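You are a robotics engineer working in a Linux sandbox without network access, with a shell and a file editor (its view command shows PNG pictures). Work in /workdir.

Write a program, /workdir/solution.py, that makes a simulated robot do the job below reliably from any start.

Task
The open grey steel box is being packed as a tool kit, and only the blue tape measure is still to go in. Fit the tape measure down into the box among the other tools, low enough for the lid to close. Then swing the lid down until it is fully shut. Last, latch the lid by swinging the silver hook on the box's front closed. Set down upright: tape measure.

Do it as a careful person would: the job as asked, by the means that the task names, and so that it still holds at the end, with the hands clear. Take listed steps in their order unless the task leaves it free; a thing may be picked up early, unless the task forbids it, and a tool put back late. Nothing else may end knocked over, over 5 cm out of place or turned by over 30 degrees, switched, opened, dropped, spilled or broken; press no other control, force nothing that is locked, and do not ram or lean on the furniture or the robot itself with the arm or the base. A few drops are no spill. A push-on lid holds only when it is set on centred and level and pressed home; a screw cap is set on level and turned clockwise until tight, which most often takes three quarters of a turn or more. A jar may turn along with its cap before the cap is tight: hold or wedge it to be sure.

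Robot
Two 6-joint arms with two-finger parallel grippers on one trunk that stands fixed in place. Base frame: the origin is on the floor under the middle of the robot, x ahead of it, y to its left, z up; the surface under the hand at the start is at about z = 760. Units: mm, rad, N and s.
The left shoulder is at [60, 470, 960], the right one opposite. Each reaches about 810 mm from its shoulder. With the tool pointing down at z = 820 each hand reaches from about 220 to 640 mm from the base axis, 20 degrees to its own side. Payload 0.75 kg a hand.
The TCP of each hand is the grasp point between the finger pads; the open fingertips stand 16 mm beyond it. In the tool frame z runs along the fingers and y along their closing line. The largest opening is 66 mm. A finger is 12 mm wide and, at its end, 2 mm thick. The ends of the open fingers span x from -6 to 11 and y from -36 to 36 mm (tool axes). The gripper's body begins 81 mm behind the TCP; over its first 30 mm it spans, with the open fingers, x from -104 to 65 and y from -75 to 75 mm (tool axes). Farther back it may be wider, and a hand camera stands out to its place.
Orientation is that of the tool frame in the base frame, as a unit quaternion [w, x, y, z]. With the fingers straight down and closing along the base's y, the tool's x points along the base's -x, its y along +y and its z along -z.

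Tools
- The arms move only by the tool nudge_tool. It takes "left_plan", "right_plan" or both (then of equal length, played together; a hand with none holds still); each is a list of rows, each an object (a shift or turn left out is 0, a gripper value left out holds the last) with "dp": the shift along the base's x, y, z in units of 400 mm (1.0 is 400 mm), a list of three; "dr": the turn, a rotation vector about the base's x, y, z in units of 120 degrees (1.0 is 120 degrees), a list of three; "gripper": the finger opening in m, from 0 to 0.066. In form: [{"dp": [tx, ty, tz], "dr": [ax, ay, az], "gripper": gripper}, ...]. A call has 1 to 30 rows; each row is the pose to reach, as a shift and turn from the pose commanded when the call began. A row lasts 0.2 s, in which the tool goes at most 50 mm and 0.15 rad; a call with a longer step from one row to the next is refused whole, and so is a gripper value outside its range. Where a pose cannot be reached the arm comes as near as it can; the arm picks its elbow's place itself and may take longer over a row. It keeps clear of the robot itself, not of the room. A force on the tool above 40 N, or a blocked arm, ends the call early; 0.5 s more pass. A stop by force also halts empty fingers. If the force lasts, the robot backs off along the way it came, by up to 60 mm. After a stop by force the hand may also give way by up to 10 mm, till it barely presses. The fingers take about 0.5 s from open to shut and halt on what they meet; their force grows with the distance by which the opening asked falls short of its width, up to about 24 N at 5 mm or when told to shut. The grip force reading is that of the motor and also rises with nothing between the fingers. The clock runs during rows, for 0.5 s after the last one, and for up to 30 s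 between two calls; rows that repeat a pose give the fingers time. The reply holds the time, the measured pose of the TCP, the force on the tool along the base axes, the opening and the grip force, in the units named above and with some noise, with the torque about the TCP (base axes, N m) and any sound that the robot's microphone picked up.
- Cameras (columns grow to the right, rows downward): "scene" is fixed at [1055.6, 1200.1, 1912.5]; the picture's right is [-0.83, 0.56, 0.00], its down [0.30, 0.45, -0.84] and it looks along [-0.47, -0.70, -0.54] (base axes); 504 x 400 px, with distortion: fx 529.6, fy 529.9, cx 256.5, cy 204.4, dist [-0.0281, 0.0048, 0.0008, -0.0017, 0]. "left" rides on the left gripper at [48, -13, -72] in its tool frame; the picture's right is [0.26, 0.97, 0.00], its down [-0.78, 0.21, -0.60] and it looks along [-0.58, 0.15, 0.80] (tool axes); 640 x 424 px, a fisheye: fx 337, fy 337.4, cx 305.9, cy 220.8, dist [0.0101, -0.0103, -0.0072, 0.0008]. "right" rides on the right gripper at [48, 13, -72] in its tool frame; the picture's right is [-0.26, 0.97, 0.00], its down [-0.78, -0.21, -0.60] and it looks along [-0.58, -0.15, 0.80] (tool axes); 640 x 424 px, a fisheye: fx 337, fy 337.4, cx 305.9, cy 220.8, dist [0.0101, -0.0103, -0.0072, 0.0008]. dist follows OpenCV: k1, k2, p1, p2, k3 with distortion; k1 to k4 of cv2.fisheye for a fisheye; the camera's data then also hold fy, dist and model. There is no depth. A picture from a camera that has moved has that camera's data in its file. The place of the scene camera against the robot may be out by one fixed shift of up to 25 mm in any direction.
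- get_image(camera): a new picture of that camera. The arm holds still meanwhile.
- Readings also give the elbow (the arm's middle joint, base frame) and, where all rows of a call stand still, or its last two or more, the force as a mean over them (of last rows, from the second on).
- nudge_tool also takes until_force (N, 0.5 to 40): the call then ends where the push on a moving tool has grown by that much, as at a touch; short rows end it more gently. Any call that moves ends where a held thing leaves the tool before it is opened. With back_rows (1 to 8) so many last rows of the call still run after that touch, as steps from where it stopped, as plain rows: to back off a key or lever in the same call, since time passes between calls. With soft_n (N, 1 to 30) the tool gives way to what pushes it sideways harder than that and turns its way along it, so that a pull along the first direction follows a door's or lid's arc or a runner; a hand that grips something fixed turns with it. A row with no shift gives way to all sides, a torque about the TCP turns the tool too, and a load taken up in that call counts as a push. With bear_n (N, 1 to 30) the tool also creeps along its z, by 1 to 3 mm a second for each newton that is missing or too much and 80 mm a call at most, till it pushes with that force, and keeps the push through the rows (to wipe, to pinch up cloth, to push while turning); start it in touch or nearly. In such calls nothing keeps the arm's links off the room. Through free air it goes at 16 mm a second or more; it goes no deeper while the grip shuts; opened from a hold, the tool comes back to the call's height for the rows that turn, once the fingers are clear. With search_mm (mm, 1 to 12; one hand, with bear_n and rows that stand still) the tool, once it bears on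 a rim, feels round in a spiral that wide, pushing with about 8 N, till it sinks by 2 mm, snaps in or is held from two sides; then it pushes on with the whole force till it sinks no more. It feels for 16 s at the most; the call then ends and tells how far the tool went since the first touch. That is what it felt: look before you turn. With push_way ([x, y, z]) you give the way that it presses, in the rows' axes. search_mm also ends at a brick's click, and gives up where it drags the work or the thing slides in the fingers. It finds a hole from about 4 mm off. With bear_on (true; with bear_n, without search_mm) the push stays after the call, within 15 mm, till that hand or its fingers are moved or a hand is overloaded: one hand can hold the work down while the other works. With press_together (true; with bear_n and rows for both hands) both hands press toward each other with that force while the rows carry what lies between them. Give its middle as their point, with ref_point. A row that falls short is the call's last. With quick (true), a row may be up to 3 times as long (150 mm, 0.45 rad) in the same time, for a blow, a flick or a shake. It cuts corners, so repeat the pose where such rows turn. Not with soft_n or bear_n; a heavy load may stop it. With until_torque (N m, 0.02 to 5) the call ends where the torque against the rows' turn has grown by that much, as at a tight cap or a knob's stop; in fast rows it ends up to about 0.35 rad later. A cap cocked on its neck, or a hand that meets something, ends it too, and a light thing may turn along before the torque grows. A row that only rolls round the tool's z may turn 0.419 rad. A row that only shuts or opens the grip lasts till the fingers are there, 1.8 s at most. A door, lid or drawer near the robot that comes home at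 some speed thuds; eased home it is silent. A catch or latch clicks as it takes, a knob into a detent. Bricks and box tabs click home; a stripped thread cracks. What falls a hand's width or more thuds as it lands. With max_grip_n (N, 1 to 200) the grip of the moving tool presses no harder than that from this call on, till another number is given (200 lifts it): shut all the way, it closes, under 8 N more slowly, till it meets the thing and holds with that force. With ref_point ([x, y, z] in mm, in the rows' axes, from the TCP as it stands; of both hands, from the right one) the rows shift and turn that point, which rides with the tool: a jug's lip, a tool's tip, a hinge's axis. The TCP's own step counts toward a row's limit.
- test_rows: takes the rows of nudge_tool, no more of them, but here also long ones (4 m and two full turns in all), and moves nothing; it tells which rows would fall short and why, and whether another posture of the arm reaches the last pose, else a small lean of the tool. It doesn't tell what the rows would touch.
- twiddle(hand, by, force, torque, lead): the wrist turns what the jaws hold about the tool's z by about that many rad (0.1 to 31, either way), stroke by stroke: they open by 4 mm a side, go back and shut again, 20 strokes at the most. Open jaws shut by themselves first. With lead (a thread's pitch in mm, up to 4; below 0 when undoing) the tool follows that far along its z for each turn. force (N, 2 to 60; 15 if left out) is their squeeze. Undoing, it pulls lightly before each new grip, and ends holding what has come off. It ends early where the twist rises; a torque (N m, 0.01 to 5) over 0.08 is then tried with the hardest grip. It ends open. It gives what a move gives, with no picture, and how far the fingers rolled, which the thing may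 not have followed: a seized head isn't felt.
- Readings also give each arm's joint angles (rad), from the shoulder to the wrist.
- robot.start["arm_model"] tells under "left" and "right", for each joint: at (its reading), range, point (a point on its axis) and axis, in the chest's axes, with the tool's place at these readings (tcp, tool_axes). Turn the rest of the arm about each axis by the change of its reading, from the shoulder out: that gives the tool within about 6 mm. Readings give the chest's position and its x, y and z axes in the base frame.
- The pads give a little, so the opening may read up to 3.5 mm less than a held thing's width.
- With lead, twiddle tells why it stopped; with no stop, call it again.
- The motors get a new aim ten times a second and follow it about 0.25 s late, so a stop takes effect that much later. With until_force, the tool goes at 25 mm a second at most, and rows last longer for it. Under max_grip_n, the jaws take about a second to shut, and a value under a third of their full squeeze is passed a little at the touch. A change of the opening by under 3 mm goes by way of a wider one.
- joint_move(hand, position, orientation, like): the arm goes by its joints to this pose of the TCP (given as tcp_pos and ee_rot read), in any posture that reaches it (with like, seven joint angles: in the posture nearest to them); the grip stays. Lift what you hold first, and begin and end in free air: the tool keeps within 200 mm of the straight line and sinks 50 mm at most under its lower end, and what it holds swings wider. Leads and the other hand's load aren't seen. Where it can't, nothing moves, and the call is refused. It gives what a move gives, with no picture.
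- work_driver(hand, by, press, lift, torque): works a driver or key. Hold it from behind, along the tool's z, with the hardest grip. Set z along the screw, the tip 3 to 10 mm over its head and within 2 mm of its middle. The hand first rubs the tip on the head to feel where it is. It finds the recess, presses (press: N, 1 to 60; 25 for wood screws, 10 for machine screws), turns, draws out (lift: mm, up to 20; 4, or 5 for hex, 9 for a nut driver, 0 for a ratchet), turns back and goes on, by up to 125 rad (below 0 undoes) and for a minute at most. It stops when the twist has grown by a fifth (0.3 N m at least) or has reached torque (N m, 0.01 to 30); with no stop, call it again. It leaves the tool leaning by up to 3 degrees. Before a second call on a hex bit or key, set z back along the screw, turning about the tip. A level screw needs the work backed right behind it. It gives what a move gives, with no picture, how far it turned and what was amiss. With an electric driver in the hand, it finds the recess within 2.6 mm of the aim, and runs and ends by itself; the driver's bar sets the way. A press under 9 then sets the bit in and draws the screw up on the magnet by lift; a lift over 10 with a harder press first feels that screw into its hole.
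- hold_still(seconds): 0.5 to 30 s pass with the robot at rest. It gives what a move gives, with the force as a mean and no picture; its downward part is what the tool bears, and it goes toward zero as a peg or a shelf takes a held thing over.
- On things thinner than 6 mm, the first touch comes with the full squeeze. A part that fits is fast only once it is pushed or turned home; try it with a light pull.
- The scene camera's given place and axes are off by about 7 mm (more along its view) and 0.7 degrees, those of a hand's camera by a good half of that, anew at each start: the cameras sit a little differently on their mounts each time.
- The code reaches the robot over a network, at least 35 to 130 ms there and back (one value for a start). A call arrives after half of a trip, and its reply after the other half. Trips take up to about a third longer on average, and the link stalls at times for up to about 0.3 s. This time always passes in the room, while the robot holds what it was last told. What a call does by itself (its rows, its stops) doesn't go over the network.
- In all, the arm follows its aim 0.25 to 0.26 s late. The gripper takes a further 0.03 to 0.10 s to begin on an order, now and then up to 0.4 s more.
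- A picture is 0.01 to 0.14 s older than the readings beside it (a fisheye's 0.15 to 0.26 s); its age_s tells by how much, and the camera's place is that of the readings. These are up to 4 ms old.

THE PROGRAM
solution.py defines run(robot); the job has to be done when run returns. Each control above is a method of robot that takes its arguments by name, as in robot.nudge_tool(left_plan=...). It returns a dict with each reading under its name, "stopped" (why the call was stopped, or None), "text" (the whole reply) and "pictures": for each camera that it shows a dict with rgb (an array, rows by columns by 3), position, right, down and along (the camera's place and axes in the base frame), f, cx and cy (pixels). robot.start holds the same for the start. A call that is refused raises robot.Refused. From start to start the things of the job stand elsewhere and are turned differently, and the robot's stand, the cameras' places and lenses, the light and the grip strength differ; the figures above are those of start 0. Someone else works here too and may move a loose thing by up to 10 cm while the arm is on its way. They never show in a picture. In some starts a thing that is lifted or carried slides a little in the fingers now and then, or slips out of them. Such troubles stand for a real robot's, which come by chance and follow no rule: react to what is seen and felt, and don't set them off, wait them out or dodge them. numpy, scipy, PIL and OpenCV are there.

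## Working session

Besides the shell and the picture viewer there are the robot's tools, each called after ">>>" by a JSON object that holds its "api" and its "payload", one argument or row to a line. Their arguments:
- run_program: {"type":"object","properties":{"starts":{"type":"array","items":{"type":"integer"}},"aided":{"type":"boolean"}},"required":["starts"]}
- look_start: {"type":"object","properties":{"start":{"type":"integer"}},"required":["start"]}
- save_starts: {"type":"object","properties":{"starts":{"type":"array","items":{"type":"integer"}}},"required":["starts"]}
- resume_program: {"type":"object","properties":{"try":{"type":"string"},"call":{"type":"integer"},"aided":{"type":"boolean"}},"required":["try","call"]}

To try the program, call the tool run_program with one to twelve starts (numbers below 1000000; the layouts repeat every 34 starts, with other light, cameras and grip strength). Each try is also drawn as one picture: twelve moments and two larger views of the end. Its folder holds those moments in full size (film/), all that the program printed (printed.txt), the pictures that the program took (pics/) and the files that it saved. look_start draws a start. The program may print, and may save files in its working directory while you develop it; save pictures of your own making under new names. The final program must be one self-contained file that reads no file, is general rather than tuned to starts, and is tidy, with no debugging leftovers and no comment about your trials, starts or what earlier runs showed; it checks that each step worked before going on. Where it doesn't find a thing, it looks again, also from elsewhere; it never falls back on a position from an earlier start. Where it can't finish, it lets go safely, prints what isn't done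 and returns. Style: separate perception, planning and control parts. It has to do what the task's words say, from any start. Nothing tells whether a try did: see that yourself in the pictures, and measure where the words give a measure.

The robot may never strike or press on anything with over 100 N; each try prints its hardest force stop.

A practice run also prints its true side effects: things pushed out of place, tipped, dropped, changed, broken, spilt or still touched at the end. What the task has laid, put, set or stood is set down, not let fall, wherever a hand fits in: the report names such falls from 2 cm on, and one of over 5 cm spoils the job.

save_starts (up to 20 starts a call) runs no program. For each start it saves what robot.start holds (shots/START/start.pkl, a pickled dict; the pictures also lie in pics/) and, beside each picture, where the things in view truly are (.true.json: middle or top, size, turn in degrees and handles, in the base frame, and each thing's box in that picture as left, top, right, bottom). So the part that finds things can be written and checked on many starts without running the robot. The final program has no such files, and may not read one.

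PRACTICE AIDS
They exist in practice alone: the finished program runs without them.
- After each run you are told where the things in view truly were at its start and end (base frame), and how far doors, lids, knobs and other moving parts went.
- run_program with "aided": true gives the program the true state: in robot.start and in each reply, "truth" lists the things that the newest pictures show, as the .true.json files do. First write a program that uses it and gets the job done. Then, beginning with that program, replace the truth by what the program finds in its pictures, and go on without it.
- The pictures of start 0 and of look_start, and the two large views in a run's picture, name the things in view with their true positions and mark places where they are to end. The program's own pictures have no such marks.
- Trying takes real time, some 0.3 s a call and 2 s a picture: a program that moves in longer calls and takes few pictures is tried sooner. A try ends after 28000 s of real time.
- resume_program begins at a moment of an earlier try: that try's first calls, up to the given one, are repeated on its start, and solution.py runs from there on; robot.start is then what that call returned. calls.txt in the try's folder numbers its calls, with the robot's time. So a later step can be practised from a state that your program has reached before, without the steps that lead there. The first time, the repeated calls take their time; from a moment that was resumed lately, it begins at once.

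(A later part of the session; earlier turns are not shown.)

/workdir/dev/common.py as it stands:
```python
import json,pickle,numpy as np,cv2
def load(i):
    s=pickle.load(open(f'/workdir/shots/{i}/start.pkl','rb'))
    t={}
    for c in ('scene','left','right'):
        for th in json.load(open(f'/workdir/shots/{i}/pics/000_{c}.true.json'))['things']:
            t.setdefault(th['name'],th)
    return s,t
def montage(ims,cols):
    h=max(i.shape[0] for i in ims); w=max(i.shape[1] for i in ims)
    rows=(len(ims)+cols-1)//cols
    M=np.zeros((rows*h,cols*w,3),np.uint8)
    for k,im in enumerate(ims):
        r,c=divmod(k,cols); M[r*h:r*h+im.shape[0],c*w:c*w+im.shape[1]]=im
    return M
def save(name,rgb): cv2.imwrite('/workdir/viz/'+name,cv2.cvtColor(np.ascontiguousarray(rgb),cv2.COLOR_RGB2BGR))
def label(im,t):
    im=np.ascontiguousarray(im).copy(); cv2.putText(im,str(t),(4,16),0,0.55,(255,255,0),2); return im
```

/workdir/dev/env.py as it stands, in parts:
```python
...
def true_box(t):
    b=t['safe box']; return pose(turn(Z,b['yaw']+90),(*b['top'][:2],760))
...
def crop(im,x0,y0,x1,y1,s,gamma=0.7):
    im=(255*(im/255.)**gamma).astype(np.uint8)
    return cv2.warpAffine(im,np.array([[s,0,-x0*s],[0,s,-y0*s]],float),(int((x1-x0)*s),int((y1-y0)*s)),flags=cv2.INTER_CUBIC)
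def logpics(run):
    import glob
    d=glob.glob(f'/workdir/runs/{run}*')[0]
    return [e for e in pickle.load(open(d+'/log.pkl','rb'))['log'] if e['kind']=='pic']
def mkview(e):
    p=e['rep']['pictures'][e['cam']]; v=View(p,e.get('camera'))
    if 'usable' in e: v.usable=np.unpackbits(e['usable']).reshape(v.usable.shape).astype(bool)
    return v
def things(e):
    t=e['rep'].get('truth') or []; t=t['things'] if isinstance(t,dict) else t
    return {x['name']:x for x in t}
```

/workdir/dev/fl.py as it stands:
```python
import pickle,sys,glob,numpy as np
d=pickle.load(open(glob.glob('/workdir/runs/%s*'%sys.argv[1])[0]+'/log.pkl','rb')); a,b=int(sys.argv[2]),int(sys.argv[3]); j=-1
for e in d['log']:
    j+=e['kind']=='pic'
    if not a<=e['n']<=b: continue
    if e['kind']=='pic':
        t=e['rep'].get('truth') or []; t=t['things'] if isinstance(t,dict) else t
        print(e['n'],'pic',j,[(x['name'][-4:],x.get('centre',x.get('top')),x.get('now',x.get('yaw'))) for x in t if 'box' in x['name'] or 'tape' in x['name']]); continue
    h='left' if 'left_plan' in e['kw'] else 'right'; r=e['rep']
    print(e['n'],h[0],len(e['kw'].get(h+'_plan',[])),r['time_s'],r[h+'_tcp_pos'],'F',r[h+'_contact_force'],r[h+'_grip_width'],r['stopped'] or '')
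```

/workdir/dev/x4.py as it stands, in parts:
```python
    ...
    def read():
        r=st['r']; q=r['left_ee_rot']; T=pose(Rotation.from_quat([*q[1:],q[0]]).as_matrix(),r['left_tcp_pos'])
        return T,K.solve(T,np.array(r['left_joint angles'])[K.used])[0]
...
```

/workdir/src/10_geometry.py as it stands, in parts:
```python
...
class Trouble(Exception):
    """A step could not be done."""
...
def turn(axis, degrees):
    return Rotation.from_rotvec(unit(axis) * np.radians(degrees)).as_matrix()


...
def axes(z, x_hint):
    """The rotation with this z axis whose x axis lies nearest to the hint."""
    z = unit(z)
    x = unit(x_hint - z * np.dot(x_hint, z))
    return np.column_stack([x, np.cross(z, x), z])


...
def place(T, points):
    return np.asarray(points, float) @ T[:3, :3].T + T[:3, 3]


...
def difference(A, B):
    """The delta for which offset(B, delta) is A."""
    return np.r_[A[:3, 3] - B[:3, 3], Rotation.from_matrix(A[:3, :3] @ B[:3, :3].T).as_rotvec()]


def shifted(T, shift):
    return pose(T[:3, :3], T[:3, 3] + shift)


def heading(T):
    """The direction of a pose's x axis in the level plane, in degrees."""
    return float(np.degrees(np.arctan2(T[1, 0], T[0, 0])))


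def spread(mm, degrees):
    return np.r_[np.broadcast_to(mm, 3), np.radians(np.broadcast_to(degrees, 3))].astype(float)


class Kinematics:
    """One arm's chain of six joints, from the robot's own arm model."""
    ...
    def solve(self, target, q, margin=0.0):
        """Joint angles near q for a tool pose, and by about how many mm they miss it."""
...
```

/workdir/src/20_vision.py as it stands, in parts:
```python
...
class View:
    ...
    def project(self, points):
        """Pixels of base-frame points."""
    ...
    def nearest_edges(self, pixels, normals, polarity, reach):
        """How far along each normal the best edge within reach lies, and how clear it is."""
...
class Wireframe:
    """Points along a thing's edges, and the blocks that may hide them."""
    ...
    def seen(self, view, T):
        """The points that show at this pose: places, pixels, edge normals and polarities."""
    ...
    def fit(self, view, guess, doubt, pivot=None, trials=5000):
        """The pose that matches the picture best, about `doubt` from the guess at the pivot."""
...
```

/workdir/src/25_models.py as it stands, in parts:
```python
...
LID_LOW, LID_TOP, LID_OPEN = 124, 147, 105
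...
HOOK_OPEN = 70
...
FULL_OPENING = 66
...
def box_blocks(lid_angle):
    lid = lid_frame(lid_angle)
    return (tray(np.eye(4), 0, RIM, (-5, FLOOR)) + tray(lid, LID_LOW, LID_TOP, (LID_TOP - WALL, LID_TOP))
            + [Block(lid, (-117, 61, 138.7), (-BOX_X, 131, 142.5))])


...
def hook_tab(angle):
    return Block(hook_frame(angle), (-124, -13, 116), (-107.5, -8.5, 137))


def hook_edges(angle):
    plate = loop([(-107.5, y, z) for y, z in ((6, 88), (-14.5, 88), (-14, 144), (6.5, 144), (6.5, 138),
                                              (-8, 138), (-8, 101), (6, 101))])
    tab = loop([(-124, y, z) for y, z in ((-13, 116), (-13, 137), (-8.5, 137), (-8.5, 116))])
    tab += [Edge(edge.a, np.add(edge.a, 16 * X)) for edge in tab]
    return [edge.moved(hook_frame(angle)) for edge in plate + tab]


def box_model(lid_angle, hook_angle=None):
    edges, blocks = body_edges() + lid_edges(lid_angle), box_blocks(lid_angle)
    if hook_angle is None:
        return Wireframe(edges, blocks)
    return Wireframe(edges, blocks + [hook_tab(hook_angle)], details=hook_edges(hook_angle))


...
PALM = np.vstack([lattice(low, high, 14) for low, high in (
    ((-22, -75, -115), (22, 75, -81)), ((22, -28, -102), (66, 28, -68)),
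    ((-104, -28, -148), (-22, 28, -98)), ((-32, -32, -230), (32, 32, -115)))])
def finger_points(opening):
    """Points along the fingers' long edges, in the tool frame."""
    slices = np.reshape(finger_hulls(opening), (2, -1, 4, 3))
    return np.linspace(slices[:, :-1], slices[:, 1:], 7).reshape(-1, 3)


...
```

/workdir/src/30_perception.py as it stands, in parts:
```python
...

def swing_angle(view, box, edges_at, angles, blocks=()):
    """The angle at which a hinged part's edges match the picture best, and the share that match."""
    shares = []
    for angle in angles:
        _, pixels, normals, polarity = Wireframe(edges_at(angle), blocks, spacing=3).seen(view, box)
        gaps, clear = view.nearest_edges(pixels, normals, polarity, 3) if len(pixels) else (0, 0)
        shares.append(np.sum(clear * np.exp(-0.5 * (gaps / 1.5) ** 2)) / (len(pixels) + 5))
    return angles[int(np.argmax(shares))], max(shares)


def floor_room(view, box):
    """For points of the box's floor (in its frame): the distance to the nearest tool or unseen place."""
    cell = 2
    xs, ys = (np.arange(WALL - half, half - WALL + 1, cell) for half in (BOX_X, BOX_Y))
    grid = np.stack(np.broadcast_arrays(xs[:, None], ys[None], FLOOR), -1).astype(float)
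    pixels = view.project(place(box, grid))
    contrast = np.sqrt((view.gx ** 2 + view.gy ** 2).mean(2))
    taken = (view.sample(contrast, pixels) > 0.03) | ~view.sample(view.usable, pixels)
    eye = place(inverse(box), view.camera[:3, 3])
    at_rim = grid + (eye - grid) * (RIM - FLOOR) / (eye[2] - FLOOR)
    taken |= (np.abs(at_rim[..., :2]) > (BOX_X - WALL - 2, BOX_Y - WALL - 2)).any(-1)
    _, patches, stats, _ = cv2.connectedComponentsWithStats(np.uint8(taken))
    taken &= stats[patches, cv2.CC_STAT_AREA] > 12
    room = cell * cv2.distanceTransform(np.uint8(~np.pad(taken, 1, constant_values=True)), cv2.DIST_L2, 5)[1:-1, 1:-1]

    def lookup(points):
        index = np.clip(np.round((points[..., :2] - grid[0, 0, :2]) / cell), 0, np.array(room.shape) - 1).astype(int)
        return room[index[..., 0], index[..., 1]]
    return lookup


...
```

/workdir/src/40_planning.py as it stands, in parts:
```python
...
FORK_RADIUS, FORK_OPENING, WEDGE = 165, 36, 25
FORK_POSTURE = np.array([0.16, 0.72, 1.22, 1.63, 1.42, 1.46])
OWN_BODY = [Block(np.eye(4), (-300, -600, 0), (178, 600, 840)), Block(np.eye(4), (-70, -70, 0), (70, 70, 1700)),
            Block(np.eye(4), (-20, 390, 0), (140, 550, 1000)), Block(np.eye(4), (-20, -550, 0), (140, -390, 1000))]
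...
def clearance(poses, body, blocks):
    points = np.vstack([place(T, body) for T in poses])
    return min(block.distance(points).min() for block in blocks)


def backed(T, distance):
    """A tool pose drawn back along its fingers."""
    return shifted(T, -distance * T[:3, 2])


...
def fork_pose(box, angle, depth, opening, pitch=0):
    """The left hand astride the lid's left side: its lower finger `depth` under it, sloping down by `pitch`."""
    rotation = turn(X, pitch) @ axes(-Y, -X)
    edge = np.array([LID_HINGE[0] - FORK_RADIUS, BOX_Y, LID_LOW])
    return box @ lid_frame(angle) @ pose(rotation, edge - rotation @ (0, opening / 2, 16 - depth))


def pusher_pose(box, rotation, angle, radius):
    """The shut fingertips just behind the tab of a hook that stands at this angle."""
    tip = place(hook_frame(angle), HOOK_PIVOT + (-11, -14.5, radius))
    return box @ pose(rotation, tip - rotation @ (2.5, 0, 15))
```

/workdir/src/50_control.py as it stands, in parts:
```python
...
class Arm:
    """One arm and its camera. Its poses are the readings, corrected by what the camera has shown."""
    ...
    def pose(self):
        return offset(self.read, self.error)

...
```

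```bash
cd /workdir/dev; cat > t16.py <<'E'
from env import *
P=logpics('015'); ims=[]
for e in [P[i] for i in (1,2,3,4,5,7,9,11,12,13,14,15)]:
    v=mkview(e); box=e.get('box',None) if 'box' in e else box; c=v.project(place(box,(-110,-15,110))); hk=things(e)['battery box hook']['now']
    s=2; x0,y0=c[0]-100,c[1]-75
    im=crop(v.rgb,x0,y0,x0+200.1,y0+150.1,s,.7)
    for ed in hook_edges(hk):
        a,b=(v.project(place(box,np.array(ed[:2])))-(x0,y0))*s
        cv2.line(im,tuple(np.int32(a)),tuple(np.int32(b)),(255,0,0),1,cv2.LINE_AA)
    ims.append(label(im[:300,:400],str(hk)))
save('a.png',montage(ims,4))
E
python3 t16.py; cd ..; python3 dev/fl.py 015 69 91 | grep -v pic
```

```text
69 r 7 131.8 [299.6, -64.1, 848.0] F [-6.2, -10.4, 5.6] 0.1 
71 r 6 133.6 [301.8, -51.7, 850.3] F [-6.9, -23.3, 5.7] 0.1 
73 r 4 135.0 [301.5, -49.0, 862.3] F [5.6, 4.2, -8.0] 0.1 
75 r 3 136.3 [298.5, -48.3, 868.1] F [2.0, 7.0, -9.1] 0.1 
77 r 4 137.8 [300.7, -47.6, 881.1] F [1.5, -0.5, -8.5] 0.1 
79 r 3 139.0 [299.8, -44.5, 886.1] F [2.0, -2.1, -10.0] 0.1 
81 r 4 140.4 [299.9, -38.7, 895.2] F [0.2, -2.1, -8.7] 0.1 
83 r 3 141.6 [300.7, -35.3, 895.7] F [-5.1, -15.1, 3.9] 0.1 
85 r 4 143.0 [301.8, -28.1, 899.1] F [-4.3, -15.3, 0.5] 0.1 
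87 r 3 144.3 [299.8, -24.1, 906.8] F [0.3, -6.3, -8.0] 0.1 
89 r 3 145.5 [299.7, -23.5, 898.8] F [-4.5, -19.3, 2.2] 0.1 
91 r 5 147.1 [298.7, -33.6, 901.8] F [4.3, 14.7, -4.2] 0.1 
```

View /workdir/viz/a.png

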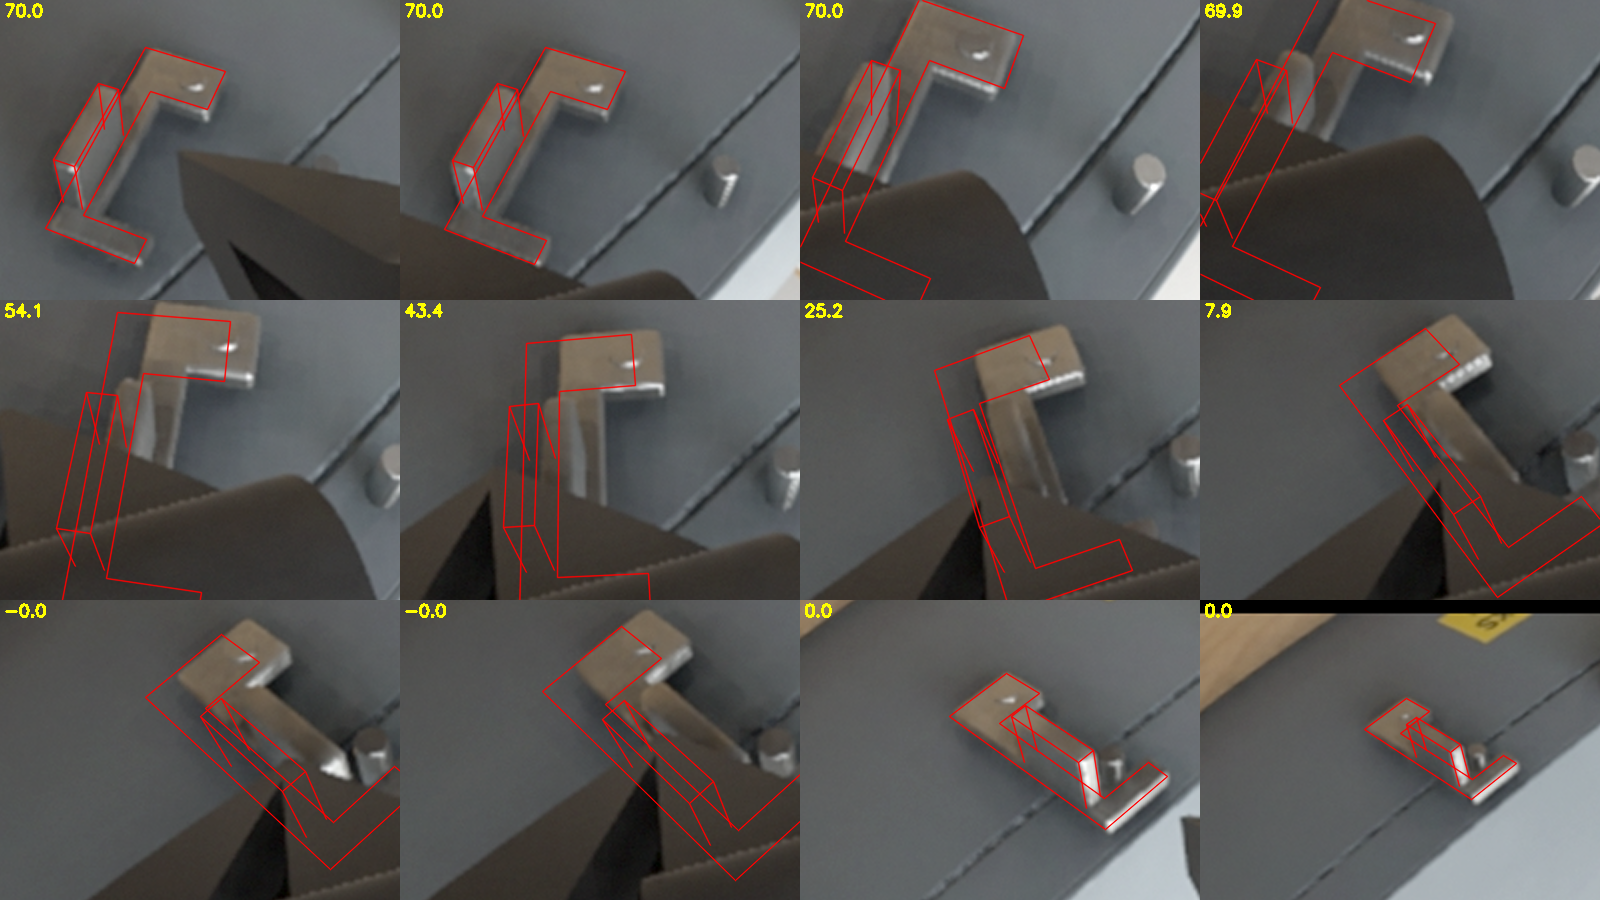

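```bash
cd /workdir/dev; cat > t17.py <<'E'
from env import *
s,t=load(0); K=Kinematics(s['arm_model']['right'],pose(position=s['chest position']))
boxes=[true_box(load(i)[1]) for i in range(34)]
print([(k,*place(b,(-116,-36,0))[:2].round().astype(int).tolist(),round(heading(b))) for k,b in enumerate(boxes)])
B=box_blocks(0); PL=OWN_BODY
F=finger_points(66); H=np.vstack([F,PALM])
opts=[]
for az,pitch,roll in product(range(20,66,5),range(25,66,5),range(-30,21,5)):
    R=axes(turn(Z,az)@turn(Y,pitch)@X,-X)@turn(Z,roll)
    Ts=[pose(R,np.array([-116,y,z])-R@(2.5,-33,16)) for y,z in((-36,74),(-33,102),(-8,128))]
    cp,cf=clearance(Ts,PALM,B),clearance(Ts,F,B)
    if cp<12 or cf<7: continue
    opts.append((np.degrees(np.arctan2(R[2,1],R[1,1])),az,pitch,roll,cp,cf,Ts))
opts.sort(key=lambda o:-o[0]); print(len(opts),[np.round(o[:6]).tolist() for o in opts[:8]])
for k in range(34):
    out=[]
    for sl,az,pitch,roll,cp,cf,Ts in opts:
        c=clearance([boxes[k]@Ts[0]],H,PL)
        if c<6: continue
        q=np.array([1.2,.2,2,-1,.8,2]); m=9
        for T in [backed(Ts[0],130)]+Ts:
            q,e=K.solve(boxes[k]@T,q,.03)
            if e>.5 or q[2]<.6: m=-1; break
            m=min(m,q[4])
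        if m>.35: out.append((round(sl),az,pitch,roll,round(cp),round(cf),round(c),round(m,2))); 
        if len(out)>1: break
    print(k,out)
E
python3 t17.py | sed 's/np.float64//g'
```

```text
[(0, 304, -36, 0), (1, 233, -103, -3), (2, 354, -36, 0), (3, 254, -36, 0), (4, 304, -86, 0), (5, 254, -136, 0), (6, 207, -131, 1), (7, 304, -86, 0), (8, 245, -13, 1), (9, 220, -100, 6), (10, 288, -17, 6), (11, 254, -86, 0), (12, 254, -36, 0), (13, 251, -108, 3), (14, 282, -191, 4), (15, 273, -86, -6), (16, 254, -36, 0), (17, 254, -36, 0), (18, 297, -47, 1), (19, 299, -80, 6), (20, 254, -36, 0), (21, 254, -86, 0), (22, 254, -136, 0), (23, 271, 15, 0), (24, 267, -168, -5), (25, 192, -166, 0), (26, 273, -151, 5), (27, 278, -100, -2), (28, 201, 42, -5), (29, 254, -136, 0), (30, 233, -184, 6), (31, 254, -136, 0), (32, 254, -36, 0), (33, 254, -136, 0)]
483 [[58.0, 40.0, 25.0, 5.0, 24.0, 8.0], [57.0, 45.0, 25.0, 0.0, 18.0, 12.0], [56.0, 50.0, 25.0, -5.0, 16.0, 11.0], [55.0, 55.0, 25.0, -10.0, 15.0, 11.0], [55.0, 60.0, 25.0, -15.0, 14.0, 11.0], [55.0, 35.0, 25.0, 5.0, 36.0, 8.0], [54.0, 40.0, 25.0, 0.0, 29.0, 12.0], [53.0, 45.0, 25.0, -5.0, 26.0, 12.0]]
0 [(37, 35, 40, 5, 48, 7, 32, (0.49)), (37, 40, 40, 0, 44, 12, 33, (0.41))]
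1 [(33, 50, 45, -10, 32, 11, 12, (0.36)), (33, 45, 45, -5, 40, 11, 11, (0.43))]
2 [(37, 35, 40, 5, 48, 7, 68, (0.4)), (36, 30, 35, 0, 58, 12, 55, (0.54))]
3 [(37, 35, 40, 5, 48, 7, 13, (0.57)), (37, 40, 40, 0, 44, 12, 16, (0.5))]
4 [(34, 30, 40, 5, 55, 7, 29, (0.54)), (31, 35, 40, -5, 54, 12, 28, (0.47))]
5 [(30, 40, 45, -5, 45, 11, 23, (0.41)), (30, 35, 45, 0, 52, 12, 20, (0.48))]
6 [(31, 45, 50, 0, 38, 11, 7, (0.36)), (28, 45, 50, -5, 35, 11, 8, (0.37))]
7 [(34, 30, 40, 5, 55, 7, 29, (0.54)), (31, 35, 40, -5, 54, 12, 28, (0.47))]
8 [(37, 40, 40, 0, 44, 12, 9, (0.51)), (37, 45, 40, -5, 41, 11, 13, (0.43))]
9 [(33, 40, 45, 0, 46, 11, 11, (0.4)), (30, 40, 45, -5, 45, 11, 11, (0.41))]
10 [(37, 35, 40, 5, 48, 7, 24, (0.43)), (37, 40, 40, 0, 44, 12, 24, (0.35))]
11 [(34, 30, 40, 5, 55, 7, 12, (0.63)), (33, 45, 45, -5, 40, 11, 25, (0.35))]
12 [(37, 35, 40, 5, 48, 7, 13, (0.57)), (37, 40, 40, 0, 44, 12, 16, (0.5))]
13 [(33, 40, 45, 0, 46, 11, 21, (0.38)), (30, 25, 40, 5, 62, 8, 10, (0.66))]
14 [(27, 30, 45, 0, 56, 12, 21, (0.4)), (26, 25, 45, 5, 60, 7, 21, (0.47))]
15 [(35, 45, 45, 0, 41, 11, 30, (0.4)), (34, 35, 40, 0, 51, 12, 18, (0.61))]
16 [(37, 35, 40, 5, 48, 7, 13, (0.57)), (37, 40, 40, 0, 44, 12, 16, (0.5))]
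17 [(37, 35, 40, 5, 48, 7, 13, (0.57)), (37, 40, 40, 0, 44, 12, 16, (0.5))]
18 [(37, 35, 40, 5, 48, 7, 27, (0.48)), (35, 25, 35, 5, 63, 8, 15, (0.7))]
19 [(31, 30, 40, 0, 58, 12, 24, (0.47)), (30, 25, 40, 5, 62, 8, 23, (0.54))]
20 [(37, 35, 40, 5, 48, 7, 13, (0.57)), (37, 40, 40, 0, 44, 12, 16, (0.5))]
21 [(34, 30, 40, 5, 55, 7, 12, (0.63)), (33, 45, 45, -5, 40, 11, 25, (0.35))]
22 [(30, 40, 45, -5, 45, 11, 23, (0.41)), (30, 35, 45, 0, 52, 12, 20, (0.48))]
23 [(40, 45, 40, 0, 38, 11, 25, (0.41)), (39, 40, 35, -5, 45, 12, 12, (0.54))]
24 [(30, 35, 45, 0, 52, 12, 24, (0.5)), (28, 40, 50, 0, 42, 11, 33, (0.37))]
25 []
26 [(27, 35, 45, -5, 49, 11, 21, (0.36)), (27, 25, 40, 0, 64, 12, 11, (0.58))]
27 [(33, 40, 45, 0, 46, 11, 27, (0.4)), (31, 35, 40, -5, 54, 12, 15, (0.54))]
28 [(32, 65, 55, 0, 16, 7, 7, (0.43)), (31, 60, 55, 0, 20, 10, 7, (0.48))]
29 [(30, 40, 45, -5, 45, 11, 23, (0.41)), (30, 35, 45, 0, 52, 12, 20, (0.48))]
30 [(27, 30, 45, 0, 56, 12, 11, (0.49)), (26, 25, 45, 5, 60, 7, 11, (0.56))]
31 [(30, 40, 45, -5, 45, 11, 23, (0.41)), (30, 35, 45, 0, 52, 12, 20, (0.48))]
32 [(37, 35, 40, 5, 48, 7, 13, (0.57)), (37, 40, 40, 0, 44, 12, 16, (0.5))]
33 [(30, 40, 45, -5, 45, 11, 23, (0.41)), (30, 35, 45, 0, 52, 12, 20, (0.48))]
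```

```bash
cd /workdir/dev; cat > t18.py <<'E'
from env import *
s,t=load(0); K=Kinematics(s['arm_model']['right'],pose(position=s['chest position'])); print(K.limits)
B=box_blocks(0); PL=OWN_BODY
F=finger_points(66); H=np.vstack([F,PALM])
opts=[]
for az,pitch,roll in product(range(0,86,5),range(25,76,5),range(-30,21,5)):
    R=axes(turn(Z,az)@turn(Y,pitch)@X,-X)@turn(Z,roll)
    Ts=[pose(R,np.array([-116,y,z])-R@(2.5,-33,16)) for y,z in((-36,76),(-33,102),(-8,128))]
    cp,cf=clearance(Ts,PALM,B),clearance(Ts,F,B)
    if cp<10 or cf<6: continue
    opts.append((np.degrees(np.arctan2(R[2,1],R[1,1])),az,pitch,roll,cp,cf,Ts))
opts.sort(key=lambda o:-o[0])
for k in (25,6,28):
  box=true_box(load(k)[1])
  for seed in ([1.2,.2,2,-1,.8,2],[1.2,.2,2,1,-.8,0],[1.2,.2,2,-1.5,-.8,2]):
    out=[]
    for sl,az,pitch,roll,cp,cf,Ts in opts:
        c=clearance([box@Ts[0]],H,PL)
        if c<3 or sl<10: continue
        q=np.array(seed); m=9
        for T in [backed(Ts[0],100)]+Ts:
            q,e=K.solve(box@T,q,.03)
            if e>.5 or q[2]<.6: m=-1; break
            m=min(m,abs(q[4]))
        if m>.2: out.append((round(sl),az,pitch,roll,'c',round(cp),round(cf),round(c),round(m,2),q.round(1)))
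        if len(out)>9: break
    print(k,seed); [print('  ',*o) for o in out]
E
python3 t18.py | sed 's/np.float64//g'
```

```text
[[-3.05  3.05]
 [-1.82  1.22]
 [ 0.03  3.11]
 [-3.05  3.05]
 [-1.83  2.2 ]
 [-3.05  3.05]]
25 [1.2, 0.2, 2, -1, 0.8, 2]
   27 60 60 0 c 17 8 5 0.24 [ 1.3 -0.1  2.3 -0.3  0.5  1.5]
   25 55 60 0 c 20 10 4 0.28 [ 1.3 -0.1  2.3 -0.4  0.5  1.7]
   25 55 55 -15 c 15 7 4 0.23 [ 1.4 -0.1  2.3 -0.6  0.4  1.7]
   25 55 50 -25 c 15 7 4 0.27 [ 1.4 -0.1  2.4 -1.   0.3  1.9]
   24 55 60 -5 c 17 8 5 0.28 [ 1.3 -0.1  2.3 -0.4  0.5  1.6]
   24 50 60 0 c 24 11 4 0.33 [ 1.3 -0.1  2.2 -0.5  0.5  1.8]
   23 50 55 -15 c 20 9 3 0.31 [ 1.4 -0.1  2.3 -0.7  0.5  1.8]
   22 50 60 -5 c 21 10 4 0.33 [ 1.4 -0.1  2.2 -0.5  0.5  1.7]
   22 45 60 0 c 28 11 4 0.39 [ 1.4 -0.   2.2 -0.5  0.6  1.8]
   22 50 50 -25 c 20 10 3 0.35 [ 1.4 -0.1  2.4 -1.   0.4  2. ]
25 [1.2, 0.2, 2, 1, -0.8, 0]
   27 60 60 0 c 17 8 5 0.24 [ 1.3 -0.1  2.3  2.9 -0.5 -1.6]
   25 55 60 0 c 20 10 4 0.28 [ 1.3 -0.1  2.3  2.8 -0.5 -1.5]
   25 55 55 -15 c 15 7 4 0.23 [ 1.4 -0.1  2.3  2.5 -0.4 -1.4]
   25 55 50 -25 c 15 7 4 0.27 [ 1.4 -0.1  2.4  2.2 -0.3 -1.2]
   24 55 60 -5 c 17 8 5 0.28 [ 1.3 -0.1  2.3  2.8 -0.5 -1.5]
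   24 50 60 0 c 24 11 4 0.33 [ 1.3 -0.1  2.2  2.7 -0.5 -1.4]
   23 50 55 -15 c 20 9 3 0.31 [ 1.4 -0.1  2.3  2.4 -0.5 -1.3]
   22 50 60 -5 c 21 10 4 0.33 [ 1.4 -0.1  2.2  2.7 -0.5 -1.4]
   22 45 60 0 c 28 11 4 0.39 [ 1.4 -0.   2.2  2.6 -0.6 -1.3]
   22 50 50 -25 c 20 10 3 0.35 [ 1.4 -0.1  2.4  2.1 -0.4 -1.2]
25 [1.2, 0.2, 2, -1.5, -0.8, 2]
   25 55 50 -25 c 15 7 4 0.27 [ 1.4 -0.1  2.4 -1.   0.3  1.9]
   22 50 50 -25 c 20 10 3 0.35 [ 1.4 -0.1  2.4 -1.   0.4  2. ]
   20 45 55 -15 c 24 10 3 0.38 [ 1.4 -0.1  2.3 -0.8  0.5  1.9]
   19 50 50 -30 c 18 9 4 0.35 [ 1.5 -0.1  2.4 -1.   0.4  1.9]
   18 40 55 -15 c 29 11 3 0.45 [ 1.5 -0.   2.3 -0.8  0.6  1.9]
   17 35 55 -10 c 35 10 3 0.51 [ 1.5 -0.   2.2 -0.8  0.6  2. ]
   17 30 55 -5 c 41 9 3 0.57 [ 1.5  0.   2.2 -0.8  0.7  2.1]
   16 45 50 -30 c 24 10 4 0.42 [ 1.5 -0.1  2.4 -1.   0.5  2. ]
   15 40 55 -20 c 27 10 4 0.45 [ 1.5 -0.   2.3 -0.8  0.6  1.8]
   15 35 55 -15 c 33 11 3 0.51 [ 1.5 -0.   2.2 -0.8  0.6  1.9]
6 [1.2, 0.2, 2, -1, 0.8, 2]
   35 55 50 0 c 29 11 10 0.2 [ 1.3 -0.   2.3 -0.8  0.3  2.1]
   33 35 45 5 c 51 7 4 0.56 [ 1.5  0.1  2.2 -1.2  0.6  2.6]
   33 50 50 0 c 34 11 9 0.28 [ 1.4 -0.   2.2 -0.9  0.4  2.2]
   33 55 50 -5 c 26 11 11 0.21 [ 1.3 -0.   2.3 -0.8  0.3  2. ]
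   31 55 50 -10 c 23 10 12 0.21 [ 1.3 -0.   2.3 -0.8  0.3  2. ]
   31 45 50 0 c 38 11 9 0.36 [ 1.4  0.   2.2 -0.9  0.5  2.3]
   31 50 50 -5 c 31 11 10 0.29 [ 1.4  0.   2.3 -0.9  0.4  2.2]
   30 45 45 -10 c 37 11 7 0.43 [ 1.4  0.   2.3 -1.2  0.5  2.5]
   30 40 45 -5 c 45 11 6 0.5 [ 1.5  0.   2.3 -1.2  0.5  2.5]
   30 55 55 0 c 25 11 12 0.21 [ 1.3  0.   2.2 -0.5  0.4  1.8]
6 [1.2, 0.2, 2, 1, -0.8, 0]
   44 60 40 -5 c 26 11 5 0.2 [ 1.3 -0.1  2.4  1.2 -0.2  0.1]
   42 55 40 -5 c 31 11 4 0.3 [ 1.4 -0.   2.4  1.4 -0.3 -0.1]
   42 60 40 -10 c 24 11 5 0.21 [ 1.3 -0.1  2.4  1.2 -0.2  0. ]
   40 60 40 -15 c 21 10 6 0.22 [ 1.3 -0.1  2.4  1.2 -0.2 -0.1]
   40 55 40 -10 c 30 11 5 0.3 [ 1.4 -0.   2.4  1.4 -0.3 -0.2]
   39 55 45 0 c 33 11 6 0.24 [ 1.3 -0.   2.3  1.9 -0.3 -0.5]
   38 60 40 -20 c 19 9 7 0.23 [ 1.3 -0.   2.4  1.2 -0.2 -0.1]
   38 45 45 5 c 39 6 5 0.41 [ 1.4  0.   2.3  1.9 -0.4 -0.5]
   38 55 40 -15 c 28 11 5 0.31 [ 1.4 -0.   2.4  1.4 -0.3 -0.2]
   37 50 45 0 c 38 11 6 0.33 [ 1.4 -0.   2.3  1.9 -0.4 -0.5]
6 [1.2, 0.2, 2, -1.5, -0.8, 2]
   42 55 40 -5 c 31 11 4 0.3 [ 1.4 -0.   2.4  1.4 -0.3 -0.1]
   40 55 40 -10 c 30 11 5 0.3 [ 1.4 -0.   2.4  1.4 -0.3 -0.2]
   37 50 40 -10 c 36 11 4 0.4 [ 1.4 -0.   2.4  1.5 -0.4 -0.3]
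   35 55 50 0 c 29 11 10 0.2 [ 1.3 -0.   2.3 -0.8  0.3  2.1]
   33 35 45 5 c 51 7 4 0.56 [ 1.5  0.1  2.2 -1.2  0.6  2.6]
   33 50 50 0 c 34 11 9 0.28 [ 1.4 -0.   2.2 -0.9  0.4  2.2]
   33 55 50 -5 c 26 11 11 0.21 [ 1.3 -0.   2.3 -0.8  0.3  2. ]
   31 55 50 -10 c 23 10 12 0.21 [ 1.3 -0.   2.3 -0.8  0.3  2. ]
   31 45 50 0 c 38 11 9 0.36 [ 1.4  0.   2.2 -0.9  0.5  2.3]
   31 50 50 -5 c 31 11 10 0.29 [ 1.4  0.   2.3 -0.9  0.4  2.2]
28 [1.2, 0.2, 2, -1, 0.8, 2]
   42 65 45 0 c 22 11 4 0.27 [ 1.4  0.4  1.7 -0.7  0.4  2.2]
   41 65 45 -5 c 18 9 5 0.27 [ 1.4  0.4  1.7 -0.7  0.4  2.1]
   39 65 45 -10 c 15 7 5 0.28 [ 1.4  0.4  1.7 -0.7  0.4  2. ]
   39 60 45 -5 c 24 11 3 0.36 [ 1.4  0.4  1.6 -0.8  0.5  2.2]
   37 65 50 0 c 19 9 6 0.33 [ 1.4  0.4  1.6 -0.5  0.5  1.9]
   36 60 50 0 c 24 11 6 0.4 [ 1.4  0.5  1.6 -0.6  0.6  2. ]
   36 65 50 -5 c 15 7 7 0.33 [ 1.4  0.4  1.6 -0.5  0.5  1.8]
   34 60 50 -5 c 21 10 6 0.4 [ 1.4  0.5  1.6 -0.6  0.6  1.9]
   33 60 50 -10 c 17 8 7 0.41 [ 1.4  0.5  1.6 -0.6  0.6  1.9]
   32 65 55 0 c 16 7 9 0.43 [ 1.4  0.5  1.5 -0.3  0.6  1.8]
28 [1.2, 0.2, 2, 1, -0.8, 0]
   42 65 45 0 c 22 11 4 0.27 [ 1.4  0.4  1.7  2.4 -0.4 -1. ]
   41 65 45 -5 c 18 9 5 0.27 [ 1.4  0.4  1.7  2.4 -0.4 -1. ]
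   39 65 45 -10 c 15 7 5 0.28 [ 1.4  0.4  1.7  2.4 -0.4 -1.1]
   39 60 45 -5 c 24 11 3 0.36 [ 1.4  0.4  1.6  2.3 -0.5 -1. ]
   37 65 50 0 c 19 9 6 0.33 [ 1.4  0.4  1.6  2.7 -0.5 -1.2]
   36 60 50 0 c 24 11 6 0.4 [ 1.4  0.5  1.6  2.6 -0.6 -1.1]
   36 65 50 -5 c 15 7 7 0.33 [ 1.4  0.4  1.6  2.7 -0.5 -1.3]
   34 60 50 -5 c 21 10 6 0.4 [ 1.4  0.5  1.6  2.6 -0.6 -1.2]
   33 60 50 -10 c 17 8 7 0.41 [ 1.4  0.5  1.6  2.6 -0.6 -1.3]
   32 65 55 0 c 16 7 9 0.43 [ 1.4  0.5  1.5  2.8 -0.6 -1.4]
28 [1.2, 0.2, 2, -1.5, -0.8, 2]
   42 65 45 0 c 22 11 4 0.27 [ 1.4  0.4  1.7 -0.7  0.4  2.2]
   41 65 45 -5 c 18 9 5 0.27 [ 1.4  0.4  1.7 -0.7  0.4  2.1]
   39 65 45 -10 c 15 7 5 0.28 [ 1.4  0.4  1.7 -0.7  0.4  2. ]
   39 60 45 -5 c 24 11 3 0.36 [ 1.4  0.4  1.6 -0.8  0.5  2.2]
   37 65 50 0 c 19 9 6 0.33 [ 1.4  0.4  1.6 -0.5  0.5  1.9]
   36 60 50 0 c 24 11 6 0.4 [ 1.4  0.5  1.6 -0.6  0.6  2. ]
   36 65 50 -5 c 15 7 7 0.33 [ 1.4  0.4  1.6 -0.5  0.5  1.8]
   34 60 50 -5 c 21 10 6 0.4 [ 1.4  0.5  1.6 -0.6  0.6  1.9]
   33 60 50 -10 c 17 8 7 0.41 [ 1.4  0.5  1.6 -0.6  0.6  1.9]
   31 60 55 0 c 20 10 8 0.48 [ 1.4  0.5  1.5 -0.4  0.7  1.8]
```

```bash
cd /workdir/dev; cat > t19.py <<'E'
from env import *
s,t=load(0); K=Kinematics(s['arm_model']['left'],pose(position=s['chest position']))
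H=np.vstack([finger_points(66),PALM])
for k in range(34):
    box=true_box(load(k)[1]); 
    Ts=[fork_pose(box,97.5,d,66) for d in(-70,-25,30)]+[fork_pose(box,a,30,36) for a in range(100,50,-8)]+[fork_pose(box,a,32,66,min(25,46-a)) for a in range(46,2,-6)]+[fork_pose(box,3,-10,66,25),shifted(fork_pose(box,3,-10,66,25),(0,50,30))]
    q=FORK_POSTURE; Q=[];E=[]
    for T in Ts: q,e=K.solve(T,q,.03); Q.append(q);E.append(e)
    Q=np.array(Q); print(k,box[:2,3].round(),'miss',round(max(E),1),Q.min(0).round(1),Q.max(0).round(1),'own',round(clearance(Ts,H,OWN_BODY)))
E
python3 t19.py | sed 's/np.float64//g'
```

```text
0 [420.   0.] miss 0.0 [-0.   0.1  1.2  1.3  1.  -0.7] [0.4 0.7 2.2 1.7 1.6 1.4] own 144
1 [351. -73.] miss 0.0 [ 0.1  0.   1.4  1.5  0.9 -0.7] [0.6 0.6 2.3 1.9 1.5 1.3] own 102
2 [470.   0.] miss 0.0 [-0.   0.2  0.8  1.3  1.1 -0.6] [0.3 0.9 2.  1.7 1.6 1.5] own 187
3 [370.   0.] miss 0.0 [-0.  -0.   1.5  1.3  1.  -0.8] [0.4 0.6 2.4 1.8 1.6 1.2] own 108
4 [420. -50.] miss 0.0 [ 0.1  0.1  1.1  1.4  0.9 -0.7] [0.5 0.8 2.2 1.8 1.5 1.4] own 144
5 [ 370. -100.] miss 0.0 [ 0.2  0.   1.3  1.5  0.8 -0.7] [0.7 0.6 2.3 1.9 1.4 1.3] own 108
6 [322. -93.] miss 0.0 [ 0.2 -0.1  1.6  1.6  0.8 -0.8] [0.8 0.5 2.5 2.  1.4 1.1] own 65
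7 [420. -50.] miss 0.0 [ 0.1  0.1  1.1  1.4  0.9 -0.7] [0.5 0.8 2.2 1.8 1.5 1.4] own 144
8 [360.  25.] miss 0.0 [-0.1 -0.1  1.6  1.3  1.  -0.8] [0.4 0.5 2.5 1.7 1.6 1.2] own 89
9 [332. -52.] miss 0.0 [ 0.1 -0.2  1.8  1.7  0.7 -0.9] [0.8 0.4 2.6 2.1 1.4 1.1] own 58
10 [400.  31.] miss 0.0 [-0.1 -0.1  1.6  1.3  1.  -0.8] [0.4 0.5 2.5 1.8 1.6 1.2] own 104
11 [370. -50.] miss 0.0 [ 0.1 -0.   1.4  1.4  0.9 -0.8] [0.6 0.6 2.4 1.9 1.5 1.3] own 108
12 [370.   0.] miss 0.0 [-0.  -0.   1.5  1.3  1.  -0.8] [0.4 0.6 2.4 1.8 1.6 1.2] own 108
13 [365. -66.] miss 0.0 [ 0.1 -0.1  1.5  1.6  0.8 -0.8] [0.7 0.5 2.4 2.  1.4 1.2] own 93
14 [ 395. -147.] miss 0.0 [ 0.3  0.1  1.3  1.6  0.7 -0.7] [0.8 0.7 2.2 2.1 1.3 1.3] own 114
15 [392. -62.] miss 0.0 [ 0.1  0.2  1.   1.3  1.  -0.6] [0.5 0.8 2.1 1.7 1.5 1.5] own 142
16 [370.   0.] miss 0.0 [-0.  -0.   1.5  1.3  1.  -0.8] [0.4 0.6 2.4 1.8 1.6 1.2] own 108
17 [370.   0.] miss 0.0 [-0.  -0.   1.5  1.3  1.  -0.8] [0.4 0.6 2.4 1.8 1.6 1.2] own 108
18 [412.  -9.] miss 0.0 [-0.   0.1  1.3  1.3  1.  -0.7] [0.4 0.7 2.3 1.8 1.6 1.3] own 135
19 [411. -32.] miss 0.0 [ 0.  -0.   1.5  1.5  0.9 -0.8] [0.6 0.6 2.4 1.9 1.5 1.2] own 119
20 [370.   0.] miss 0.0 [-0.  -0.   1.5  1.3  1.  -0.8] [0.4 0.6 2.4 1.8 1.6 1.2] own 108
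21 [370. -50.] miss 0.0 [ 0.1 -0.   1.4  1.4  0.9 -0.8] [0.6 0.6 2.4 1.9 1.5 1.3] own 108
22 [ 370. -100.] miss 0.0 [ 0.2  0.   1.3  1.5  0.8 -0.7] [0.7 0.6 2.3 1.9 1.4 1.3] own 108
23 [387.  51.] miss 0.0 [-0.1  0.   1.4  1.2  1.1 -0.8] [0.3 0.6 2.4 1.7 1.7 1.3] own 120
24 [ 386. -142.] miss 0.0 [ 0.3  0.2  0.8  1.4  0.9 -0.6] [0.7 0.9 2.1 1.9 1.4 1.5] own 134
25 [ 308. -130.] miss 0.0 [ 0.3 -0.1  1.6  1.7  0.7 -0.8] [0.9 0.5 2.4 2.1 1.3 1.2] own 58
26 [ 385. -105.] miss 0.0 [ 0.2  0.   1.5  1.6  0.7 -0.8] [0.8 0.6 2.3 2.1 1.3 1.2] own 104
27 [395. -68.] miss 0.0 [ 0.1  0.1  1.2  1.4  0.9 -0.7] [0.6 0.7 2.2 1.8 1.5 1.4] own 131
28 [320.  68.] miss 0.0 [-0.2 -0.1  1.6  1.1  1.2 -0.9] [0.2 0.5 2.5 1.6 1.8 1.2] own 78
29 [ 370. -100.] miss 0.0 [ 0.2  0.   1.3  1.5  0.8 -0.7] [0.7 0.6 2.3 1.9 1.4 1.3] own 108
30 [ 345. -136.] miss 0.0 [ 0.3 -0.   1.6  1.8  0.6 -0.9] [0.9 0.5 2.4 2.2 1.3 1.1] own 67
31 [ 370. -100.] miss 0.0 [ 0.2  0.   1.3  1.5  0.8 -0.7] [0.7 0.6 2.3 1.9 1.4 1.3] own 108
32 [370.   0.] miss 0.0 [-0.  -0.   1.5  1.3  1.  -0.8] [0.4 0.6 2.4 1.8 1.6 1.2] own 108
33 [ 370. -100.] miss 0.0 [ 0.2  0.   1.3  1.5  0.8 -0.7] [0.7 0.6 2.3 1.9 1.4 1.3] own 108
```

```bash
cd /workdir; python3 - <<'E'
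p='src/40_planning.py'; s=open(p).read()
a=s.index('def pusher_pose')
s=s[:a]+'''def hook_push(box, rotation, entry, overshoot):
    """Poses that set the lower fingertip under the hook's tab, lift it and carry it over to the pin."""
    track = [(-36, entry), (-35.5, 90), (-34, 100), (-31, 110), (-25, 119), (-18, 124), (-13 + overshoot, 127)]
    return [box @ pose(rotation, (-116, y, z) - rotation @ (2.5, -FULL_OPENING / 2, 16)) for y, z in track]


def plan_push(arm, box):
    """The right hand's turn (in the box's frame) whose pad faces upward most, and how low it enters."""
    fingers, blocks, options = finger_points(FULL_OPENING), box_blocks(0), []
    for bearing, pitch, roll in product(range(25, 66, 5), range(35, 66, 5), (0, -5, -10, -15)):
        rotation = axes(turn(Z, bearing) @ turn(Y, pitch) @ X, -X) @ turn(Z, roll)
        poses = hook_push(np.eye(4), rotation, 74, 5)[::3]
        room = min(clearance(poses, fingers, blocks), clearance(poses, PALM, blocks) - 8, 10)
        slope = np.degrees(np.arctan2(rotation[2, 1], rotation[1, 1]))
        for entry in (74, 78, 82):
            above = min(clearance(hook_push(box, rotation, entry, 5)[:1], np.vstack([fingers, PALM]), OWN_BODY), 13)
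            if min(room, above) > 2:
                options.append((slope + 2 * (room + above) - entry, rotation, entry))
    best = (-np.inf, None, None)
    for merit, rotation, entry in sorted(options, key=lambda option: -option[0]):
        if merit > best[0]:
            poses = hook_push(box, rotation, entry, 5)[::3]
            postures = [arm.joints_for(T, PUSH_POSTURE) for T in [backed(poses[0], 130), *poses]]
            if all(q is not None for q in postures):
                merit -= 80 * max(0, 0.45 - min(q[4] for q in postures))
                best = max(best, (merit, rotation, entry), key=lambda option: option[0])
    if best[1] is None:
        raise Trouble("there is no room for the hand at the hook")
    return best[1:]
'''
s=s.replace("FORK_POSTURE = np.array([0.16, 0.72, 1.22, 1.63, 1.42, 1.46])\n","FORK_POSTURE = np.array([0.2, 0.7, 1.2, 1.6, 1.4, 1.4])\nPUSH_POSTURE = np.array([1.2, 0.2, 2.0, -1.0, 0.8, 2.0])\n")
open(p,'w').write(s)

p='src/30_perception.py'; s=open(p).read()
a=s.index('def swing_angle'); b=s.index('def floor_room')
s=s[:a]+'''def track_box(view, box, lid_angle):
    """The box's new pose if it has been moved from this one, else None."""
    model = box_model(lid_angle)
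    here = model.fit(view, box, spread((3, 3, 1), (0.1, 0.1, 1)), trials=500)
    there = model.fit(view, box, spread((50, 50, 1), (0.1, 0.1, 12)), trials=10000)
    note('track_box', here.share, there.share, difference(there.pose, box))
    return there.pose if there.share > max(0.3, 1.3 * here.share) else None


def lid_is_shut(view, box):
    """Whether the picture matches a shut lid better than one that stands ajar or open."""
    shut, *others = (box_model(angle).fit(view, box, spread(5, 1.5), view.camera[:3, 3], trials=2000).share
                     for angle in (0, 3, 8, LID_OPEN))
    note('lid', shut, *others)
    return shut > max(0.4, *others)


def hook_angle(view, box):
    """The angle at which the hook's edges match the picture best, or None."""
    shares = {}
    for angle in range(0, HOOK_OPEN + 1, 2):
        _, pixels, normals, polarity = Wireframe(hook_edges(angle), [hook_tab(angle)], spacing=2).seen(view, box)
        if len(pixels):
            gaps, clear = view.nearest_edges(pixels, normals, polarity, 3)
            shares[angle] = np.sum(clear * np.exp(-0.5 * (gaps / 1.5) ** 2)) / (len(pixels) + 5)
    angle = max(shares, key=shares.get, default=None)
    note('hook', angle, shares.get(angle), shares.get(0))
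    return angle if shares.get(angle, 0) > 0.33 else None


'''+s[b:]
open(p,'w').write(s)
E
cd dev; cat > t20.py <<'E'
from env import *
def note(*a): print('   ',*[round(x,2) if isinstance(x,float) else x for x in a])
for run,idx in (('013',(3,8,16,18,21)),('014',(3,4,5))):
    P=logpics(run)
    for k in range(len(P)):
        e=P[k]; box=e.get('box',None) if 'box' in e else box
        if k in idx: print(run,k,things(e)['battery box lid']['now'],lid_is_shut(mkview(e),box))
P=logpics('015')
for k in (0,1,2,10,11,12,14,15):
    e=P[k]; box=e.get('box',box); v=mkview(e)
    f=box_model(0,0).fit(v,box,spread(4,1.2),e['tool'][:3,3])
    print(k,things(e)['battery box hook']['now'],hook_angle(v,f.pose))
class A:
    def __init__(s): st,t=load(0); s.chain=Kinematics(st['arm_model']['right'],pose(position=st['chest position'])); s.error=np.zeros(6)
    joints_for=Arm.joints_for
a=A()
for k in (0,2,6,14,23,25,28,30):
    box=true_box(load(k)[1]); t=time.time(); R,en=plan_push(a,box); Ts=hook_push(box,R,en,5)
    print(k,round(time.time()-t,1),R[:,2],R[:,1],en,round(clearance(Ts,finger_points(66),OWN_BODY)),a.joints_for(Ts[-1],PUSH_POSTURE))
E
python3 t20.py
```

```text
013 3 5.9 False
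013 8 3.0 False
013 16 1.4 True
013 18 -0.0 True
013 21 -0.0 True
014 3 -0.0 True
014 4 -0.0 True
014 5 -0.0 True
0 70.0 70
1 70.0 70
2 70.0 66
10 19.9 18
11 7.9 8
12 -0.0 0
14 0.0 0
15 0.0 0
0 4.3 [ 0.71  0.41 -0.57] [0.   0.81 0.58] 74 45 [ 1.34  0.4   1.82 -1.38  0.65  2.67]
2 3.7 [ 0.71  0.41 -0.57] [0.   0.81 0.58] 74 93 [ 1.23  0.44  1.76 -1.38  0.57  2.59]
6 5.0 [ 0.49  0.41 -0.77] [0.   0.88 0.47] 82 13 [ 1.43  0.05  2.2  -0.96  0.54  2.3 ]
14 7.5 [ 0.61  0.35 -0.71] [0.   0.89 0.45] 74 45 [ 1.21 -0.03  2.36 -1.29  0.44  2.41]
23 3.2 [ 0.63  0.53 -0.57] [-0.07  0.77  0.63] 74 24 [ 1.39  0.45  1.73 -1.36  0.57  2.65]
25 3.1 [ 0.5   0.5  -0.71] [-0.15  0.85  0.5 ] 82 4 [ 1.49 -0.08  2.41 -1.27  0.5   2.55]
28 1.8 [ 0.29  0.5  -0.82] [0.   0.86 0.52] 82 12 [ 1.41  0.5   1.46 -0.41  0.66  1.84]
30 6.4 [ 0.61  0.35 -0.71] [0.   0.89 0.45] 74 11 [ 1.39 -0.06  2.4  -1.26  0.54  2.49]
```

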